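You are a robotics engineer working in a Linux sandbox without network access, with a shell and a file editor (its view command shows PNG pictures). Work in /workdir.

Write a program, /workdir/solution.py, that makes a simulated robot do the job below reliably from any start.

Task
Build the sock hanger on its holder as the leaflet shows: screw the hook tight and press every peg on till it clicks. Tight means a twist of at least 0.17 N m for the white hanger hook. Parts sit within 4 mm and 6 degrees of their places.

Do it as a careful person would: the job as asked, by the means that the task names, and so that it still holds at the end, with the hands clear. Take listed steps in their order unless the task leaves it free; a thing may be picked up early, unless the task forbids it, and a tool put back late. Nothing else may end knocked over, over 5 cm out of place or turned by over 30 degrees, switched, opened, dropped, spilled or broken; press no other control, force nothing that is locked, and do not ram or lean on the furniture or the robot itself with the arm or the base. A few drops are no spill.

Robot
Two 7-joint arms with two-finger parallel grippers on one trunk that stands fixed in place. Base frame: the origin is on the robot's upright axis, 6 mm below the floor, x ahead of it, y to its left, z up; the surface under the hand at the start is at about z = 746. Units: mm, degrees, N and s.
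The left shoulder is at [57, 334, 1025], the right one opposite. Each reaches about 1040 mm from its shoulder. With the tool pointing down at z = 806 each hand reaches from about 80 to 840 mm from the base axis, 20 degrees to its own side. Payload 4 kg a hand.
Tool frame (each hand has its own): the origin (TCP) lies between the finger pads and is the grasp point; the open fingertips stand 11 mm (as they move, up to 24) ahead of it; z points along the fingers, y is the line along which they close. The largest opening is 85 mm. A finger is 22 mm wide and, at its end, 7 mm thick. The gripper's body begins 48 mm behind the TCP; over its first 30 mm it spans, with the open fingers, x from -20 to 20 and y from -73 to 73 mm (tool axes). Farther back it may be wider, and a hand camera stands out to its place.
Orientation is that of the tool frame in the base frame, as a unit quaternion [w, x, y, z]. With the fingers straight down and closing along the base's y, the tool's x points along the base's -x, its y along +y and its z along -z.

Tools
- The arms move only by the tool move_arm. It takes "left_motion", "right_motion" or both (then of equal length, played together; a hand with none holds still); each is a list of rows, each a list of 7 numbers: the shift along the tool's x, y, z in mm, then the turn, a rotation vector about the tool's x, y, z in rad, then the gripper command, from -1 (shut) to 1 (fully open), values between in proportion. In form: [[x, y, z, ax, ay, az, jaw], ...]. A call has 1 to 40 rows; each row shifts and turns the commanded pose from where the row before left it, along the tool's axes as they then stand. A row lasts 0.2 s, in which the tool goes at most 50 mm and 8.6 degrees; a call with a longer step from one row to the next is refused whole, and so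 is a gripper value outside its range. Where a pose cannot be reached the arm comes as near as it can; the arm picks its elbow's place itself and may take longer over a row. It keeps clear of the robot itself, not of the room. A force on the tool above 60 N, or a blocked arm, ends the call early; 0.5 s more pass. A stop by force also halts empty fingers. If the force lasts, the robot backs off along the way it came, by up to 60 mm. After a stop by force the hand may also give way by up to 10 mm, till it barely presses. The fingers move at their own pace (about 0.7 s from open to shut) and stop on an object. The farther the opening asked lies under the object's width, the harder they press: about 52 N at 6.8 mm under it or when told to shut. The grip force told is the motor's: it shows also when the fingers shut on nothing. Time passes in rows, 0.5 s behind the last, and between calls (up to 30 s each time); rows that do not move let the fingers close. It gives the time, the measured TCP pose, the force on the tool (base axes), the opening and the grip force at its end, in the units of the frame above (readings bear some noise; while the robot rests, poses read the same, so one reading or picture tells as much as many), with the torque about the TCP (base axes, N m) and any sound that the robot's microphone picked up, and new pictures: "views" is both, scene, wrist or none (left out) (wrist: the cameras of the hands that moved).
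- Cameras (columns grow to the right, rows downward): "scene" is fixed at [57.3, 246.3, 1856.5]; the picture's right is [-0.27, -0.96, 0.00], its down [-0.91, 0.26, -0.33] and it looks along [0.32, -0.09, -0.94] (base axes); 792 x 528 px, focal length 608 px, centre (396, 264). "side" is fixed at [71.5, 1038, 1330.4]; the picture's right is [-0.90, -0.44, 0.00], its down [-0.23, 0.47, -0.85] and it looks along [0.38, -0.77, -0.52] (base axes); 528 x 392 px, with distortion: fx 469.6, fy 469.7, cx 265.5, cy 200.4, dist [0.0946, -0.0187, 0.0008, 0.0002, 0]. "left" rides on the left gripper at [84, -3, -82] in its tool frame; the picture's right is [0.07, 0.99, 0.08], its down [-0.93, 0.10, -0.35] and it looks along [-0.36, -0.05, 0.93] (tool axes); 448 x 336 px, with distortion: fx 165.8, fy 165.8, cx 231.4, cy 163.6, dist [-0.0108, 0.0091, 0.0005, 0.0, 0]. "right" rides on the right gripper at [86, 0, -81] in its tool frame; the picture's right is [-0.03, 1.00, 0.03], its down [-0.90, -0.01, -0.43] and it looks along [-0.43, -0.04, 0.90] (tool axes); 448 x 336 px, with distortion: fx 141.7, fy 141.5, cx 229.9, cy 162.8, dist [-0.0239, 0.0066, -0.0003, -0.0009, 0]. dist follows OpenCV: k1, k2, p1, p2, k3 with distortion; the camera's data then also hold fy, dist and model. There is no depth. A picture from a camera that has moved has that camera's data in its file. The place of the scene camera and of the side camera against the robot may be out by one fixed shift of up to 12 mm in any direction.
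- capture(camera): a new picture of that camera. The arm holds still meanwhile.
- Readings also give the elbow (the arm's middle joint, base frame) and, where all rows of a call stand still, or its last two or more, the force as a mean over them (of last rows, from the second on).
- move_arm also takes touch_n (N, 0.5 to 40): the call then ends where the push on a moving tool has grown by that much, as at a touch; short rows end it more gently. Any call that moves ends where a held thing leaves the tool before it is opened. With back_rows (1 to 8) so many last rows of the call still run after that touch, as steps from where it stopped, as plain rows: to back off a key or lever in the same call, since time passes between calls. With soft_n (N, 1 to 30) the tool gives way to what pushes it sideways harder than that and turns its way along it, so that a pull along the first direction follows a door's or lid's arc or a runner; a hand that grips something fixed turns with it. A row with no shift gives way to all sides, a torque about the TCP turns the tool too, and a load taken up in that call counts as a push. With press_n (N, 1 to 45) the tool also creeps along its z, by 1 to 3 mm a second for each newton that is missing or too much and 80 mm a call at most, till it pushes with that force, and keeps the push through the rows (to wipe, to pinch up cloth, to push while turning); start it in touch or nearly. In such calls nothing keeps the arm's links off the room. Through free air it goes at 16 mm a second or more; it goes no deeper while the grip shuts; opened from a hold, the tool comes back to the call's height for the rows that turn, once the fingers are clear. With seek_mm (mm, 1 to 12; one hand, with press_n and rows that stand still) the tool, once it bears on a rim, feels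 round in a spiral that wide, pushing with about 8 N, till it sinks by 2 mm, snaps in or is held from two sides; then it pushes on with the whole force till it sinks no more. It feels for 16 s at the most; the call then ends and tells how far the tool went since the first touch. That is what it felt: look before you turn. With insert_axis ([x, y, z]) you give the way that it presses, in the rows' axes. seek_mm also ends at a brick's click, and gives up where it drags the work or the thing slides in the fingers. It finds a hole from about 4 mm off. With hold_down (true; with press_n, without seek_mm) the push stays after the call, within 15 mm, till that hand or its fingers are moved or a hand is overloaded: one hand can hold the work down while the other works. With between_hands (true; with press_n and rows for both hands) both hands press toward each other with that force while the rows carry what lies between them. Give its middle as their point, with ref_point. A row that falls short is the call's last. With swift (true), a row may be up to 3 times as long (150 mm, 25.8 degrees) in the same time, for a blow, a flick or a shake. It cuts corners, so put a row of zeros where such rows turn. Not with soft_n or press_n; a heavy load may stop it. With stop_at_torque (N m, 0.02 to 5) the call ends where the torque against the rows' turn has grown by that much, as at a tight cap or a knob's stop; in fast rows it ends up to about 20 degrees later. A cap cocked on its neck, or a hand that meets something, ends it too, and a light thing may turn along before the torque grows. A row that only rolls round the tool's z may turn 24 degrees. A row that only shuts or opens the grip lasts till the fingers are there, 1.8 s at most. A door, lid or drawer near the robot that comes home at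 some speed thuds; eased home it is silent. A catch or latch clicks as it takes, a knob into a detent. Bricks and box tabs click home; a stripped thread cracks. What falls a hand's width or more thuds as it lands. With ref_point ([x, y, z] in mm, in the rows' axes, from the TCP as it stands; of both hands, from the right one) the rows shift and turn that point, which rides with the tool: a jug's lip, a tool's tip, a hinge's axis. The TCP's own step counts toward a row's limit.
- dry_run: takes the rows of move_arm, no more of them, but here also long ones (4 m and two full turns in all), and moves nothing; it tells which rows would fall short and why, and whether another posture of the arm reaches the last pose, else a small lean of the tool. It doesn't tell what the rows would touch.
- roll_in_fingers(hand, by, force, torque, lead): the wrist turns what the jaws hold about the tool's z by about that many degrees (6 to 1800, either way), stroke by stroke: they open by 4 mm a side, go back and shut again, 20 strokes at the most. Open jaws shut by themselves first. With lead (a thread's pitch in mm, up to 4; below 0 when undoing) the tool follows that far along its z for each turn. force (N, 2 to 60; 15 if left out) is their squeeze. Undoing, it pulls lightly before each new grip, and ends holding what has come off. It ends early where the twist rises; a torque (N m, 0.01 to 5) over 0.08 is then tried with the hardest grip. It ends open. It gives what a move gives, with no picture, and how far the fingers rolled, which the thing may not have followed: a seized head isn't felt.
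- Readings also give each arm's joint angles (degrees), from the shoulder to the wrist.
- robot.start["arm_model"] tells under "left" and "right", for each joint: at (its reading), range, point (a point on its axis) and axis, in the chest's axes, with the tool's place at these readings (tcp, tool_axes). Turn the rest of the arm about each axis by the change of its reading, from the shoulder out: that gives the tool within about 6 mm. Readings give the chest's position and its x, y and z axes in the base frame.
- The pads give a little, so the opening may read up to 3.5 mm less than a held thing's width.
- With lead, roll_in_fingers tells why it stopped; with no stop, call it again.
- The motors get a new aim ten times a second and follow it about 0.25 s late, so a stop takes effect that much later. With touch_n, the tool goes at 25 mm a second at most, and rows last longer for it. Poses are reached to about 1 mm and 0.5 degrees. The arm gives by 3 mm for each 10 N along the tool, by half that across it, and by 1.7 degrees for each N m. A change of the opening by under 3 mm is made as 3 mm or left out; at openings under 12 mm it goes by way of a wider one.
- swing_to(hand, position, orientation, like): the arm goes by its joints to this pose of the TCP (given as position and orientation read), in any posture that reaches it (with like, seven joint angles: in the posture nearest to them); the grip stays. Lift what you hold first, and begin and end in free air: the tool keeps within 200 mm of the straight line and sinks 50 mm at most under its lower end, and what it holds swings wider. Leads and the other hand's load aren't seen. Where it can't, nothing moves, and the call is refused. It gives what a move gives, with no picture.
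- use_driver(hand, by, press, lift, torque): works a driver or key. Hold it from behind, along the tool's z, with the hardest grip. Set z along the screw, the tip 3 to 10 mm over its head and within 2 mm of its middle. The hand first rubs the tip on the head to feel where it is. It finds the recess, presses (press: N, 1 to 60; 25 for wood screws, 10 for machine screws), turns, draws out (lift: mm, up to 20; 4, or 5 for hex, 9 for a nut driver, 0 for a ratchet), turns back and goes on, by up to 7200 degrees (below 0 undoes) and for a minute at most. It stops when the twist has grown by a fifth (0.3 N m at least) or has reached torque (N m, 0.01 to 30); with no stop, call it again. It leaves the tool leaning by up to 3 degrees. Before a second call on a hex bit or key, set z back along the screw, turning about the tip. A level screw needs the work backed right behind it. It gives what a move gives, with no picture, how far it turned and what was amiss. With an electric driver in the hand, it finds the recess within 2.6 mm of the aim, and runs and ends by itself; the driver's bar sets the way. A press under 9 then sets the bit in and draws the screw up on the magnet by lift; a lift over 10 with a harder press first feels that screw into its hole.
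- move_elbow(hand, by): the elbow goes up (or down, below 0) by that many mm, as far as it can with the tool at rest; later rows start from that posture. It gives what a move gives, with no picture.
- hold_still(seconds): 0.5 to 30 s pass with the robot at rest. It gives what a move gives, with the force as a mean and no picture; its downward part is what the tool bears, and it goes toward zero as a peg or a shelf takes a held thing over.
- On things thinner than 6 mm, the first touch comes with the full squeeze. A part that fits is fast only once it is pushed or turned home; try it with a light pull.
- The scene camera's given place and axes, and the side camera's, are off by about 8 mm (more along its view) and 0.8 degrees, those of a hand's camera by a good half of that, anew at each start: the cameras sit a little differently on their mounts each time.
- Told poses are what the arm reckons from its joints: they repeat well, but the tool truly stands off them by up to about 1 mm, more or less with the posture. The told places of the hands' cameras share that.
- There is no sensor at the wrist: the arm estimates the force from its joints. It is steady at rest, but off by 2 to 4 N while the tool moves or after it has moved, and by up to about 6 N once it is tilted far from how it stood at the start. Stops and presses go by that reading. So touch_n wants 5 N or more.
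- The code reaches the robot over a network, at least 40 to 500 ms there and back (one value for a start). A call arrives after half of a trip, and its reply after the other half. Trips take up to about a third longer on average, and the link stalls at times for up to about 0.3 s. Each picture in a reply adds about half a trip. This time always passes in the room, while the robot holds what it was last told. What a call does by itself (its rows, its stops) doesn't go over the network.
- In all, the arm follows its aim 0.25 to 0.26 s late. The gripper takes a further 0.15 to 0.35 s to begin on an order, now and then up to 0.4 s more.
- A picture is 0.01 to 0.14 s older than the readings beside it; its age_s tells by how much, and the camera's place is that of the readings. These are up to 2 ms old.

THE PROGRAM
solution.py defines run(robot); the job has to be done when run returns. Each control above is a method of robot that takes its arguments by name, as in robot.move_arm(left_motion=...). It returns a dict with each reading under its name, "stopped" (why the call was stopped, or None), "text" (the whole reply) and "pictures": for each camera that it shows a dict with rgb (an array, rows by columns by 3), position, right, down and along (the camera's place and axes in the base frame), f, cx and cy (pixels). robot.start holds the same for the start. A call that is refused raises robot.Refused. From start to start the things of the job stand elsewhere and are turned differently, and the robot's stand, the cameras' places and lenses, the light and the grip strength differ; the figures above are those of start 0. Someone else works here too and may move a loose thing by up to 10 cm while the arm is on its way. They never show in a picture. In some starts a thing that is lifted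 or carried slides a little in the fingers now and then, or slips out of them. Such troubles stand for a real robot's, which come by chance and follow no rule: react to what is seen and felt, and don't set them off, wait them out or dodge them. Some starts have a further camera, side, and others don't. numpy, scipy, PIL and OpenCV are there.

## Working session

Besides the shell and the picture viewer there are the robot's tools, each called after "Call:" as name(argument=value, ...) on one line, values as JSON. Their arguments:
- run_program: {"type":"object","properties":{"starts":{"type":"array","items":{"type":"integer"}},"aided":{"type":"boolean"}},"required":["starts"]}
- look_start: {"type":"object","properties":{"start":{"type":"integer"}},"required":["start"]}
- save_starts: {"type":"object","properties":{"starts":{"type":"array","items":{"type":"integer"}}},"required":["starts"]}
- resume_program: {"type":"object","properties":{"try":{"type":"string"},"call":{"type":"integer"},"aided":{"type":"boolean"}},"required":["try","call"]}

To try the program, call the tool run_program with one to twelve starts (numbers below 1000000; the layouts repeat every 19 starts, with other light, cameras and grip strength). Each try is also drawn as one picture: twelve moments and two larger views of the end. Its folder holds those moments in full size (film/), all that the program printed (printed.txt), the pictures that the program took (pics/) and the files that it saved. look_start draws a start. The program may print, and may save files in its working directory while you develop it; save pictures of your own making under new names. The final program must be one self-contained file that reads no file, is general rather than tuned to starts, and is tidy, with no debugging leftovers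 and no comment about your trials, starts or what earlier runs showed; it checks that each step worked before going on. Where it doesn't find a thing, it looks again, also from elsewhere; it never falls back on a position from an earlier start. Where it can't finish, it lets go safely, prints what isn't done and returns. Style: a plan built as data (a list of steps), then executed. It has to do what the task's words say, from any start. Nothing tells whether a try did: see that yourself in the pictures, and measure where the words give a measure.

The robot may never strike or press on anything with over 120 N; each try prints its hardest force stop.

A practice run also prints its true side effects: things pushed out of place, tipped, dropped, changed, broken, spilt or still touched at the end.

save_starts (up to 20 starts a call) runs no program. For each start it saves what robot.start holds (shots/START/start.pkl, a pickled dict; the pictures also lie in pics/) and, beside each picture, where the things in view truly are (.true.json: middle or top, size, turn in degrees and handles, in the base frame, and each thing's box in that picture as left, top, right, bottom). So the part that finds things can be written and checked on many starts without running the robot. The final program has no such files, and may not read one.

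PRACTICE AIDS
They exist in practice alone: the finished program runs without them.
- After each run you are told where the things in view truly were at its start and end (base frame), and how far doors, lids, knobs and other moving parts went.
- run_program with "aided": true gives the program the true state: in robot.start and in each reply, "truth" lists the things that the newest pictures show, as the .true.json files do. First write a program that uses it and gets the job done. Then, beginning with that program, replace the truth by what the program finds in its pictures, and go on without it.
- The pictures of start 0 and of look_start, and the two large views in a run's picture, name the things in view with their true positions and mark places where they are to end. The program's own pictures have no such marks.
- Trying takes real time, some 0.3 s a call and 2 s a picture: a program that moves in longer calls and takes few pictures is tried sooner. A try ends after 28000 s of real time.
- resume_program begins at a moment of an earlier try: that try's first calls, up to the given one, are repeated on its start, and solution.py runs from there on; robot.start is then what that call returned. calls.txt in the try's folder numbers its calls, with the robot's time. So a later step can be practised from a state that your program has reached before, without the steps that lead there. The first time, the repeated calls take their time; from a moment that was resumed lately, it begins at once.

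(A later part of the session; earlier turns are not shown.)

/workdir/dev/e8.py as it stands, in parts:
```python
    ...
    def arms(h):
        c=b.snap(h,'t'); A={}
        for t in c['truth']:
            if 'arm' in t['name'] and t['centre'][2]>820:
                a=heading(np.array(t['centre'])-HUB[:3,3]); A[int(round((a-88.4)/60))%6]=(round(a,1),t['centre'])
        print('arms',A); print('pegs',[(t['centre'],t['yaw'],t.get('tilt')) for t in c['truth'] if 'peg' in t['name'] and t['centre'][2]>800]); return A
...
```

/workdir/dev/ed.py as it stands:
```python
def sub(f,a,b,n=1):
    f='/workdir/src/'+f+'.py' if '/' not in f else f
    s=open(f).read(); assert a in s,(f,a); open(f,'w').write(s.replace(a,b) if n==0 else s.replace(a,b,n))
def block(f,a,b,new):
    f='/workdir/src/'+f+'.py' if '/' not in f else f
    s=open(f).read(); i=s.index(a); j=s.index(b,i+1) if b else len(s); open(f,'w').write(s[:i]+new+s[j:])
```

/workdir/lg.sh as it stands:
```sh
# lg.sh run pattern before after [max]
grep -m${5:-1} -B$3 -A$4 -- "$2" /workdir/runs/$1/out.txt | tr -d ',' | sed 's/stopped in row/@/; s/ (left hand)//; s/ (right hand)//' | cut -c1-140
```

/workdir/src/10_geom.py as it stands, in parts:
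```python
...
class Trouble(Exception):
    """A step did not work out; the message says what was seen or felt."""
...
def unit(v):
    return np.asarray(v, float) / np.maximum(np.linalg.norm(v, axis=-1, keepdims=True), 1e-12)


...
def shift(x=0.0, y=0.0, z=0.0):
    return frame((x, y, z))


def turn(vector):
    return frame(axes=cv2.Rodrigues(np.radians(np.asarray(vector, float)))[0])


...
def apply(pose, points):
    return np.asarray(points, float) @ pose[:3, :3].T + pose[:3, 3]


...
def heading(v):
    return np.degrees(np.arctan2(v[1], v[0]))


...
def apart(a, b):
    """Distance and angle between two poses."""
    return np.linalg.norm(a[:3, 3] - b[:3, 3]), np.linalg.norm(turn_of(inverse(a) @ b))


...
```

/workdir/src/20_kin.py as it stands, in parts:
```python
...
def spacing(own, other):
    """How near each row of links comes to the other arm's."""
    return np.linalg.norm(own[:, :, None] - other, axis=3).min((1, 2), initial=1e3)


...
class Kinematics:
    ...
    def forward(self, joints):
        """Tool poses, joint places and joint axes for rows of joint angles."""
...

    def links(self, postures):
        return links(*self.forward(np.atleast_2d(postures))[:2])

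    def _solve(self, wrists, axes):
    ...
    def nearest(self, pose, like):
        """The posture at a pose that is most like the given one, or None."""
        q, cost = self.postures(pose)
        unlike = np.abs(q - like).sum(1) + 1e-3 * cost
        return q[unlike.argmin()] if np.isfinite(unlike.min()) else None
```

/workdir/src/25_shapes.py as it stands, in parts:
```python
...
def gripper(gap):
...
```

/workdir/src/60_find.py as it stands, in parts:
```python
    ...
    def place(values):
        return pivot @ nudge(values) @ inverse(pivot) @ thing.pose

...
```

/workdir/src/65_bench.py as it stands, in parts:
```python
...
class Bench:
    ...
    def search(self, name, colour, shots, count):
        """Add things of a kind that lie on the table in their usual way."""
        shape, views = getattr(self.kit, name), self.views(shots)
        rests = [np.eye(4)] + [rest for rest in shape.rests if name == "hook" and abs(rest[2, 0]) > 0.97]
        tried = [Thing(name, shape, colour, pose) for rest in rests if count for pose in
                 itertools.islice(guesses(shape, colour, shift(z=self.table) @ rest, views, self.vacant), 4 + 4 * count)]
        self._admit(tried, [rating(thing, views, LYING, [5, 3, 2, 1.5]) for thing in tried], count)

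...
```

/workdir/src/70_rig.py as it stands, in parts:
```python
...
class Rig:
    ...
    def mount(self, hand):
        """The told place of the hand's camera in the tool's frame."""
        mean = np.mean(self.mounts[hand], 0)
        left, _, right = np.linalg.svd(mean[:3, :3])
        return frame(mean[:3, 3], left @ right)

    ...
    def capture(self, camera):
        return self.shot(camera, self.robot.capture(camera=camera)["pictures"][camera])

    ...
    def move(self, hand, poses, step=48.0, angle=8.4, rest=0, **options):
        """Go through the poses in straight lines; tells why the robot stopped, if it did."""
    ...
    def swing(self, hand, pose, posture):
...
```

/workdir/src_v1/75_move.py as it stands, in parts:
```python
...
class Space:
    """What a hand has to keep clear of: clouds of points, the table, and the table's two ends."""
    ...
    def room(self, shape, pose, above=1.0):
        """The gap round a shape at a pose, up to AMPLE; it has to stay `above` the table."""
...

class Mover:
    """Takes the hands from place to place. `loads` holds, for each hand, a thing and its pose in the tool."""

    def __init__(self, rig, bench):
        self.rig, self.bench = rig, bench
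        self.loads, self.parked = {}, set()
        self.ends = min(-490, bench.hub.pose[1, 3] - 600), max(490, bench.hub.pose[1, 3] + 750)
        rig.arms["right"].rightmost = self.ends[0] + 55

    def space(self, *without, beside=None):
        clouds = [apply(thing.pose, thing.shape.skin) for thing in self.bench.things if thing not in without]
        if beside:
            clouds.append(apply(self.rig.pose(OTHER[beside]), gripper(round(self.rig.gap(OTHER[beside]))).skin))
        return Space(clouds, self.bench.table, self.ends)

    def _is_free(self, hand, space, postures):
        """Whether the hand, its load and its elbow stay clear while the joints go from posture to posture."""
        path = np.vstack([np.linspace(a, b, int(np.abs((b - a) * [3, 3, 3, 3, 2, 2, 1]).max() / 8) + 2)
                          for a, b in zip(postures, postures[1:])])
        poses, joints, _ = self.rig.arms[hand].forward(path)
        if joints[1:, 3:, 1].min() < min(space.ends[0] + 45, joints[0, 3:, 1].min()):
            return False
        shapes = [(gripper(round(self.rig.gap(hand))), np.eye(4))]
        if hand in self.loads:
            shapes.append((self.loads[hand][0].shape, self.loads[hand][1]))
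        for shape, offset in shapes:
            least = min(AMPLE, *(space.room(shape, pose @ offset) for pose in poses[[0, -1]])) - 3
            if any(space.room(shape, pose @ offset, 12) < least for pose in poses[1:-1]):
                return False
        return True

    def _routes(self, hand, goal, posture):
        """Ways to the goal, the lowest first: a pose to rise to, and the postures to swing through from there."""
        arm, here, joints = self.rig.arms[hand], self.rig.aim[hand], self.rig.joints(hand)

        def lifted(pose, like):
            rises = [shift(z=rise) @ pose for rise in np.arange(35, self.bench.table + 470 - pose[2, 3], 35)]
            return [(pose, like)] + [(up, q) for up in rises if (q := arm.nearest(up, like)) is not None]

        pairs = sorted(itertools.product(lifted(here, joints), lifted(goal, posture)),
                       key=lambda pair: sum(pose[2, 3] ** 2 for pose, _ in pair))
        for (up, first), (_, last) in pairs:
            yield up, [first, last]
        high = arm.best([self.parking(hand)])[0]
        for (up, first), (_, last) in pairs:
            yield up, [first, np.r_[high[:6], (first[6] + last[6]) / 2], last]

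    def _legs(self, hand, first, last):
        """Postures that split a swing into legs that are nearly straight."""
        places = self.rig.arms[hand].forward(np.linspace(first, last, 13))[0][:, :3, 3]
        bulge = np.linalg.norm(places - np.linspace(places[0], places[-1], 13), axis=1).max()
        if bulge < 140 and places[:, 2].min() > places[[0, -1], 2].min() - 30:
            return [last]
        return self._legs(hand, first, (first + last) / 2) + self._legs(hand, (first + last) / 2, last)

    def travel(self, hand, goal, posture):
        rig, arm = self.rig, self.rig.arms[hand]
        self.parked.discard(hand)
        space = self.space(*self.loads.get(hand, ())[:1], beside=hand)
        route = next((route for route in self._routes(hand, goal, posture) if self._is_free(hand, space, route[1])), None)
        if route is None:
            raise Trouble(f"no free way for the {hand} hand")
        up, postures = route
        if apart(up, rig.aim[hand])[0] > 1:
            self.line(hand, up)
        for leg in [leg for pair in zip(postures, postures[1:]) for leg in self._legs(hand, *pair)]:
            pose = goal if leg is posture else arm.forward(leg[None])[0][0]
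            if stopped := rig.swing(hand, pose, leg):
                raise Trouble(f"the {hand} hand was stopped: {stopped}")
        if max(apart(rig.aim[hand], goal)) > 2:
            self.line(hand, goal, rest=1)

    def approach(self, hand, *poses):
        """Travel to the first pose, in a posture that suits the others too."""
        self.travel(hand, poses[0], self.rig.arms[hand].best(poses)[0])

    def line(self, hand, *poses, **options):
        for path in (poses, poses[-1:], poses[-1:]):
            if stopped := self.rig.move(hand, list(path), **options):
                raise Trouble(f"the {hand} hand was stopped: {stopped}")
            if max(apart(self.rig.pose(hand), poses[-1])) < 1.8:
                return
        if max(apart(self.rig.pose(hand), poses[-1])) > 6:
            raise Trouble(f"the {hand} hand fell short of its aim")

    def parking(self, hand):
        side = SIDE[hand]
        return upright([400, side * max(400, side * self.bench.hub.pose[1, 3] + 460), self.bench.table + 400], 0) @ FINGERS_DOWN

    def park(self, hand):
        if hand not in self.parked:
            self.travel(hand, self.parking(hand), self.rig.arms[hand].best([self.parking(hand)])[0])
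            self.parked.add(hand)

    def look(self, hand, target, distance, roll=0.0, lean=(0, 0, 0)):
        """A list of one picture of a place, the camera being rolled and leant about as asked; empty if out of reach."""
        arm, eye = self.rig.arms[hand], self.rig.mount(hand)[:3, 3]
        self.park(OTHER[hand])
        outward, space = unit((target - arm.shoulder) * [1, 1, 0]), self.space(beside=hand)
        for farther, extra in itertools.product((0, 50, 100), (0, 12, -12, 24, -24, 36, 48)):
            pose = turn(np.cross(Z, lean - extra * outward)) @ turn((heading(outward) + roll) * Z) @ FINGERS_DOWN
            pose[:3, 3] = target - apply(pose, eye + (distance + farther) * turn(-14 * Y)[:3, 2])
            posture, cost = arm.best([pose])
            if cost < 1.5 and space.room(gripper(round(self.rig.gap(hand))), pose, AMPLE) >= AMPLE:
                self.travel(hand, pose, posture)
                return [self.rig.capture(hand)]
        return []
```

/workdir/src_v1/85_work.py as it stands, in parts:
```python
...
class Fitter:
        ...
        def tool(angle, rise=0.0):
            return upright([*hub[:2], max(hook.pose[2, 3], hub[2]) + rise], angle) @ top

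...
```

```bash
cd /workdir
python - <<'E'
import sys; sys.path.insert(0,'dev')
from ed import *
sub('65_bench','abs(rest[2, 0]) > 0.97','rest[2, 0] < -0.97')
block('75_move','class Mover:',None,'''class Mover:
    """Takes the hands from place to place.

    `loads` holds, for each hand, a thing and its pose in the tool. While one hand works the other is parked, unless it
    has a load or is `leaning` on something.
    """

    def __init__(self, rig, bench):
        self.rig, self.bench = rig, bench
        self.loads, self.parked, self.leaning = {}, set(), set()
        middle = bench.hub.pose[1, 3]
        self.ends = min(-490, middle - 600), max(490, middle + 750)
        rig.arms["right"].rightmost = self.ends[0] + 55
        self.parking = {}
        for hand, side in SIDE.items():
            pose = shift(400, side * max(400, side * middle + 460), bench.table + 400) @ FINGERS_DOWN
            self.parking[hand] = pose, rig.arms[hand].best([pose])[0]

    def is_busy(self, hand):
        return hand in self.loads or hand in self.leaning

    def best(self, hand, poses):
        """The best posture for the poses beside the other arm, and its cost."""
        other = OTHER[hand]
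        posture = self.rig.joints(other) if self.is_busy(other) else self.parking[other][1]
        return self.rig.arms[hand].best(poses, self.rig.arms[other].links(tuple(posture)))

    def space(self, *without, beside=None):
        clouds = [apply(thing.pose, thing.shape.skin) for thing in self.bench.things if thing not in without]
        if beside:
            clouds.append(apply(self.rig.pose(OTHER[beside]), gripper(round(self.rig.gap(OTHER[beside]))).skin))
        return Space(clouds, self.bench.table, self.ends)

    def _is_free(self, hand, space, postures):
        """Whether the hand, its load and its arm stay clear while the joints go from posture to posture."""
        rig, other = self.rig, OTHER[hand]
        path = np.vstack([np.linspace(a, b, int(np.abs((b - a) * [3, 3, 3, 3, 2, 2, 1]).max() / 8) + 2)
                          for a, b in zip(postures, postures[1:])])
        poses, joints, _ = rig.arms[hand].forward(path)
        gaps = spacing(links(poses, joints), rig.arms[other].links(tuple(rig.joints(other))))
        if gaps.min() < min(ARM_ROOM, *gaps[[0, -1]]) - 3 or joints[1:, 3:, 1].min() < min(space.ends[0] + 45, joints[0, 3:, 1].min()):
            return False
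        shapes = [(gripper(round(rig.gap(hand))), np.eye(4))]
        if hand in self.loads:
            shapes.append((self.loads[hand][0].shape, self.loads[hand][1]))
        for shape, offset in shapes:
            least = min(AMPLE, *(space.room(shape, pose @ offset) for pose in poses[[0, -1]])) - 3
            if any(space.room(shape, pose @ offset, 12) < least for pose in poses[1:-1]):
                return False
        return True

    def _routes(self, hand, goal, posture):
        """Ways to the goal, the lowest first: a pose to rise to, and the postures to swing through from there."""
        arm, here, joints = self.rig.arms[hand], self.rig.aim[hand], self.rig.joints(hand)

        def lifted(pose, like):
            rises = [shift(z=rise) @ pose for rise in np.arange(35, self.bench.table + 470 - pose[2, 3], 35)]
            return [(pose, like)] + [(up, q) for up in rises if (q := arm.nearest(up, like)) is not None]

        pairs = sorted(itertools.product(lifted(here, joints), lifted(goal, posture)),
                       key=lambda pair: sum(pose[2, 3] ** 2 for pose, _ in pair))
        for (up, first), (_, last) in pairs:
            yield up, [first, last]
        for (up, first), (_, last) in pairs:
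            yield up, [first, np.r_[self.parking[hand][1][:6], (first[6] + last[6]) / 2], last]

    def _legs(self, hand, first, last):
        """Postures that split a swing into legs that are nearly straight."""
        places = self.rig.arms[hand].forward(np.linspace(first, last, 13))[0][:, :3, 3]
        bulge = np.linalg.norm(places - np.linspace(places[0], places[-1], 13), axis=1).max()
        if bulge < 140 and places[:, 2].min() > places[[0, -1], 2].min() - 30:
            return [last]
        return self._legs(hand, first, (first + last) / 2) + self._legs(hand, (first + last) / 2, last)

    def travel(self, hand, goal, posture):
        """Take the hand to the goal; tells whether there was a free way."""
        rig, arm = self.rig, self.rig.arms[hand]
        space = self.space(*self.loads.get(hand, ())[:1], beside=hand)
        route = next((route for route in self._routes(hand, goal, posture) if self._is_free(hand, space, route[1])), None)
        if route is None:
            return False
        self.parked.discard(hand)
        up, postures = route
        if apart(up, rig.aim[hand])[0] > 1:
            self.line(hand, up)
        for leg in [leg for pair in zip(postures, postures[1:]) for leg in self._legs(hand, *pair)]:
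            pose = goal if leg is posture else arm.forward(leg[None])[0][0]
            if stopped := rig.swing(hand, pose, leg):
                raise Trouble(f"the {hand} hand was stopped: {stopped}")
        if max(apart(rig.aim[hand], goal)) > 2:
            self.line(hand, goal, rest=1)
        return True

    def approach(self, hand, *poses):
        """Travel to the first pose, in a posture that suits the others too."""
        self.park(OTHER[hand])
        posture, cost = self.best(hand, poses)
        if not (np.isfinite(cost) and self.travel(hand, poses[0], posture)):
            raise Trouble(f"no free way for the {hand} hand")

    def line(self, hand, *poses, **options):
        for path in (poses, poses[-1:], poses[-1:]):
            if stopped := self.rig.move(hand, list(path), **options):
                raise Trouble(f"the {hand} hand was stopped: {stopped}")
            if max(apart(self.rig.pose(hand), poses[-1])) < 1.8:
                return
        if max(apart(self.rig.pose(hand), poses[-1])) > 6:
            raise Trouble(f"the {hand} hand fell short of its aim")

    def park(self, hand):
        if hand not in self.parked and not self.is_busy(hand):
            if not self.travel(hand, *self.parking[hand]):
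                raise Trouble(f"no free way aside for the {hand} hand")
            self.parked.add(hand)

    def look(self, hand, target, distance, roll=0.0, lean=(0, 0, 0)):
        """A list of one picture of a place, the camera being rolled and leant about as asked; empty if out of reach."""
        eye = self.rig.mount(hand)[:3, 3]
        self.park(OTHER[hand])
        outward, space = unit((target - self.rig.arms[hand].shoulder) * [1, 1, 0]), self.space(beside=hand)
        for farther, extra in itertools.product((0, 50, 100), (0, 12, -12, 24, -24, 36, 48)):
            pose = turn(np.cross(Z, lean - extra * outward)) @ turn((heading(outward) + roll) * Z) @ FINGERS_DOWN
            pose[:3, 3] = target - apply(pose, eye + (distance + farther) * turn(-14 * Y)[:3, 2])
            posture, cost = self.best(hand, [pose])
            if cost < 2 and space.room(gripper(round(self.rig.gap(hand))), pose, AMPLE) >= AMPLE and self.travel(hand, pose, posture):
                return [self.rig.capture(hand)]
        return []
''')
sub('20_kin','''    def links(self, postures):
        return links(*self.forward(np.atleast_2d(postures))[:2])
''','''    @lru_cache(maxsize=16)
    def links(self, posture):
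        return links(*self.forward(np.array([posture]))[:2])[0]
''')
E
grep -n "Refused\|refus" runs/017_start25/out.txt | head -3; sh lg.sh 017_start30 "STEP press on outer peg 2" 0 45 | cut -c1-130
```

```text
STEP press on outer peg 2 0 cpu 85
 > choose right (15 1) at [507.5 -190.5 786.7] to [401.4 8.4 860.4] tilt 0 w 20
  1037 move r [424 152 913] err [0.0 -0.4 -0.2] 0.0 F[0.0 0.5 -0.9] Tz 0.03 gap 36.0 
  1039 move r [ 424  152 1018] err [-0.4 0.7 -0.2] 0.1 F[-1.7 -0.2 -1.0] Tz 0.06 gap 36.0 
  1039-1042 swing r [ 509 -191  990] by 48 dq 1 err 0.7 gap 36.0 [17 25 0 85 0 70 40] 
  1044 move r [ 509 -191  885] err [-0.3 0.5 -0.5] 0.3 F[-2.7 -1.8 1.8] Tz 0.19 gap 36.0 
  pic 75 confirm
 > confirm true[-0.2 0.3 0.3] -2 t0 [-0.4 0.9 -0.0 -0.6 -0.0 0.5] q0.73
  1048 move r [ 508 -191  840] err [0.1 0.2 -0.6] 0.6 F[1.6 0.8 -0.4] Tz 0.16 gap 36.0 touch_n=9 
  1050 move r [ 508 -190  840] err [-0.1 0.0 0.2] 0.7 F[1.3 0.8 0.0] Tz 0.16 gap 19.9 
  1052 move r [ 508 -191  865] err [-0.3 0.1 -0.1] 0.1 F[0.5 -0.4 0.2] Tz 0.03 gap 19.9 
  1053 move r [ 508 -191  940] err [-1.4 -0.7 0.5] 0.2 F[-2.4 0.3 -0.5] Tz 0.07 gap 19.9 
  1053-1058 swing r [400  12 970] by 64 dq 0 err 0.6 gap 19.9 [45 27 0 85 0 67 -23] 
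  pic 76 sight_load
 > sight_load true[-0.5 -0.5 -0.1] -1 t0 [-0.8 0.0 -0.0 0.1 1.3 0.1] q0.94
  1061 move r [400  16 894] err [-0.6 -0.0 0.1] 0.2 F[-1.8 1.2 1.0] Tz 0.19 gap 19.9 
  1062 move r [401  12 884] err [-0.3 0.3 0.2] 0.2 F[-1.7 0.8 2.5] Tz 0.22 gap 19.9 
  pic 77 sight_load
 > sight_load true[-0.5 0.1 0.2] -1 t1 [0.3 0.1 0.0 0.0 -0.2 0.1] q0.86
 > sight_seat [0.0 0.3 0.0 0.0 0.0 0.3] [-0.0 0.4 0.3] q0.99
  1066 move r [401  12 867] err [-0.1 0.4 2.5] 0.1 F[-0.1 -0.5 4.6] Tz 0.14 gap 19.9 touch_n=6  heard: snap
 > lower True [-0.0 -0.4 -0.5 0.0 0.0 0.1]
  1068 move r [401  12 869] err [0.0 -0.1 0.2] 0.1 F[0.6 0.2 -0.2] Tz 0.16 gap 36.0 
  1070 move r [401  12 914] err [-0.4 -0.6 -2.3] 0.1 F[-1.9 -0.4 -1.0] Tz 0.08 gap 36.0 
  1071 move r [401  12 914] err [0.9 0.1 -0.4] 0.1 F[-0.9 -0.6 -2.0] Tz 0.02 gap 36.0 
  pic 78 fit
 > check [-0.1 -1.1 -0.1 1.7 -0.3 0.3] true[-0.5 0.6 -0.2] -1 t2 [-0.1 0.0 -0.3 -1.6 -0.4 0.0] q0.90
STEP press on outer peg 3 0 cpu 87
 > choose right (0 1) at [551.1 -218.6 786.8] to [644.4 -25.7 860.4] tilt 0 w 20
  1074 move r [401  12 914] err [0.5 0.1 -0.4] 0.1 F[-0.8 -0.6 -1.8] Tz 0.02 gap 36.0 
  1075 move r [401  12 949] err [0.1 0.4 0.7] 0.1 F[-0.9 0.9 0.2] Tz 0.04 gap 36.0 
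  1075-1082 swing r [ 553 -220  885] by 112 dq 2 err 0.4 gap 36.0 [13 35 0 88 0 57 -135] 
  pic 79 confirm
 > confirm true[54.3 -51.7 0.2] 1 t0 [0.5 0.3 -0.1 -0.1 -0.0 -1.9] q0.95
  1086 move r [ 553 -219  840] err [0.0 0.3 -0.3] 0.2 F[-0.2 -0.9 1.0] Tz 0.13 gap 36.0 touch_n=9 
  1088 move r [ 553 -219  840] err [0.0 0.0 0.1] 0.0 F[-0.2 -0.9 1.1] Tz 0.13 gap 19.9 
  1090 move r [ 553 -219  865] err [-0.6 0.0 0.2] 0.2 F[0.0 0.0 -2.6] Tz -0.07 gap 19.9 
  1091 move r [ 553 -219  940] err [-0.6 -0.7 0.6] 0.1 F[-0.8 -0.1 -0.1] Tz 0.12 gap 19.9 
  1091-1096 swing r [642 -28 970] by 69 dq 1 err 0.7 gap 19.9 [27 54 0 34 0 92 -65] 
  pic 80 sight_load
 > sight_load true[-47.6 -0.2 -100.0] 1 t1 [-0.2 -0.3 -0.0 0.1 0.9 0.0] q0.70
  1099 move r [640 -32 894] err [-0.4 -0.1 -0.2] 0.1 F[-0.8 0.5 1.7] Tz 0.05 gap 19.9 
  1101 move r [642 -29 884] err [-0.2 -0.5 -0.2] 0.0 F[-1.6 -0.2 0.6] Tz 0.12 gap 19.9 
  pic 81 sight_load
 > sight_load true[-46.2 0.4 -14.4] 1 t1 [0.3 0.1 0.0 0.1 0.1 0.0] q0.73
 > sight_seat [0.4 0.5 0.0 0.0 0.0 0.2] [0.2 -0.3 0.2] q0.67
```

```bash
cd /workdir && sh lg.sh 017_start28 "STEP press on inner peg 2" 0 40 | tail -24 | cut -c1-130; cat runs/019_start28/printed.txt | head -20;  cat runs/020_start28/printed.txt | head -20
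```

```text
 > sight_load true[-0.5 0.6 -0.9] -0 t1 [-0.0 0.0 0.0 -0.0 -0.1 -0.0] q0.68
 > sight_seat [-0.0 0.3 0.0 0.0 0.0 0.4] [0.4 0.2 0.4] q0.99
  834 move l [326   5 866] err [-0.1 -0.3 4.3] 0.2 F[-0.5 1.3 0.2] Tz -0.08 gap 20.4 touch_n=6 @ 9: the force on t
  835 move l [326   5 869] err [0.0 -0.1 1.3] 0.0 F[-0.4 1.4 1.8] Tz -0.09 gap 20.4 
  836 move l [326   5 868] err [0.0 -0.2 2.0] 0.0 F[-1.0 2.2 5.9] Tz -0.09 gap 20.4 
  837 move l [326   5 868] err [-0.1 -0.1 1.3] 0.1 F[-1.4 2.9 8.3] Tz -0.09 gap 20.4 
  838 move l [326   5 868] err [0.0 0.0 2.1] 0.3 F[-2.3 2.3 10.2] Tz -0.1 gap 20.4 
  839 move l [326   5 868] err [0.0 -0.1 1.3] 0.1 F[-2.2 3.8 12.6] Tz -0.1 gap 20.4 
  840 move l [326   5 867] err [-0.1 -0.1 2.1] 0.1 F[-2.7 4.8 16.7] Tz -0.1 gap 20.4 
  840 move l [326   5 868] err [0.0 -0.1 1.2] 0.2 F[-3.7 4.1 18.6] Tz -0.09 gap 20.4 
  841 move l [326   5 867] err [-0.1 0.1 1.9] 0.1 F[-4.1 4.6 20.8] Tz -0.1 gap 20.4 
  842 move l [326   5 868] err [0.0 -0.1 1.2] 0.0 F[-4.6 5.0 23.0] Tz -0.09 gap 20.4 
  843 move l [326   5 867] err [-0.4 -0.1 1.4] 0.3 F[-4.6 5.3 24.5] Tz -0.1 gap 20.4  heard: snap
  845 move l [325   5 876] err [-0.4 -0.0 -7.0] 0.2 F[-1.9 1.7 9.0] Tz -0.1 gap 20.4 
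  846 move l [325   5 872] err [0.3 0.4 -2.9] 0.1 F[-0.5 0.4 3.3] Tz -0.09 gap 20.4 
 > lower True [0.3 0.5 -0.0 -0.1 0.0 -0.3]
  847 move l [325   5 869] err [0.7 -0.6 -1.1] 0.0 F[0.5 1.5 1.0] Tz -0.09 gap 36.1 
  849 move l [326   5 913] err [0.7 0.2 -0.7] 0.1 F[-0.5 0.9 0.3] Tz -0.05 gap 36.1 
  pic 54 fit
 > check [-0.4 0.7 -0.0 -0.0 -0.4 0.4] true[-0.2 0.7 -0.3] -0 t0 [-0.2 -0.3 0.0 0.2 0.4 -0.0] q0.76
STEP press on inner peg 3 0 cpu 71
 > choose left (1 0) at [286.1 -356.0 783.9] to [492.4 -3.5 858.8] tilt 12 w 20
  851 move l [326   5 913] err [0.5 0.0 -0.4] 0.0 F[-0.7 1.0 0.3] Tz -0.05 gap 36.1 
  852 move l [326   5 948] err [0.1 0.0 0.2] 0.0 F[-1.4 0.3 -1.8] Tz -0.16 gap 36.1 
0.0 -0.1 -0.1 | 0.0 0.1 -0.0 | F -0.3 0.4 3.3 | T 0.0 0.04 -0.01  
0.0 -0.2 -0.2 | -0.1 0.0 -0.1 | F -1.1 1.6 7.6 | T 0.0 0.06 -0.02  
0.0 -0.2 -0.3 | -0.2 0.1 -0.1 | F -2.2 1.5 11.8 | T -0.01 0.12 -0.01  
-0.3 -1.0 -0.3 | 0.9 -0.1 0.1 | F -2.1 0.7 12.6 | T -0.12 -0.22 0.09  
-0.3 -1.4 -0.2 | 1.9 -0.2 -0.1 | F -1.7 1.8 10.4 | T -0.35 0.04 0.01  
-0.4 -0.1 -0.3 | -1.0 -0.2 0.1 | F -1.9 1.4 11.5 | T 0.04 0.05 0.03  
-0.2 0.2 -0.4 | -1.8 0.3 -0.1 | F -1.9 1.8 12.6 | T -0.07 0.07 -0.04  
0.0 -0.8 -0.6 | -0.1 0.9 0.1 | F -0.8 1.1 13.0 | T -0.28 -0.06 -0.07  
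0.3 -0.7 -0.6 | -0.3 1.8 -0.0 | F -0.6 1.7 11.4 | T -0.36 -0.06 -0.05  
-0.8 -0.6 -0.4 | -0.3 -1.0 -0.1 | F -1.3 1.6 12.5 | T -0.27 0.09 -0.05  
-1.3 -0.7 -0.5 | -0.2 -2.0 0.1 | F -2.3 2.3 11.9 | T -0.24 0.07 0.0  
-0.4 -0.7 -0.4 | 0.0 -0.0 -0.1 | F -2.2 2.0 13.7 | T -0.2 -0.01 0.01  
0.0 0.0 0.0 | 0.0 0.0 0.0 | F 0.6 -0.4 -1.0 | T -0.01 0.0 0.0  
0.1 -0.3 20.6 | -0.1 0.0 -0.1 | F 0.5 0.2 0.5 | T -0.13 -0.07 -0.04  
0.2 -0.1 20.2 | 0.0 -0.0 -0.1 | F 0.6 0.3 0.3 | T -0.14 -0.08 -0.02  
-1.4 -3.1 19.2 | 0.0 0.0 0.0 | F 0.2 0.5 -0.6 | T -0.13 -0.07 -0.03  
-1.4 -3.4 13.5 | 0.0 -0.0 -0.1 | F 1.2 0.7 -0.4 | T -0.24 0.1 -0.01  stop
-1.3 -3.6 13.4 | 0.0 -0.0 -0.1 | F 0.7 1.5 3.2 | T -0.3 0.06 -0.02  
-1.0 -3.5 13.3 | -0.1 0.0 -0.1 | F -0.5 1.7 7.5 | T -0.28 0.09 -0.03  
-1.0 -3.3 13.2 | -0.2 -0.2 -0.1 | F 0.0 1.8 11.4 | T -0.29 0.12 -0.04  
-1.0 -3.3 13.0 | -0.2 -0.3 -0.1 | F -0.5 2.5 15.2 | T -0.26 0.14 -0.04  
-1.0 -3.1 12.7 | -0.5 -0.3 -0.1 | F -0.2 1.3 18.9 | T -0.29 0.14 -0.02  
-1.4 -2.8 11.9 | -0.5 -0.3 -0.2 | F -1.3 1.9 19.9 | T -0.34 0.1 0.05 SNAP 
```

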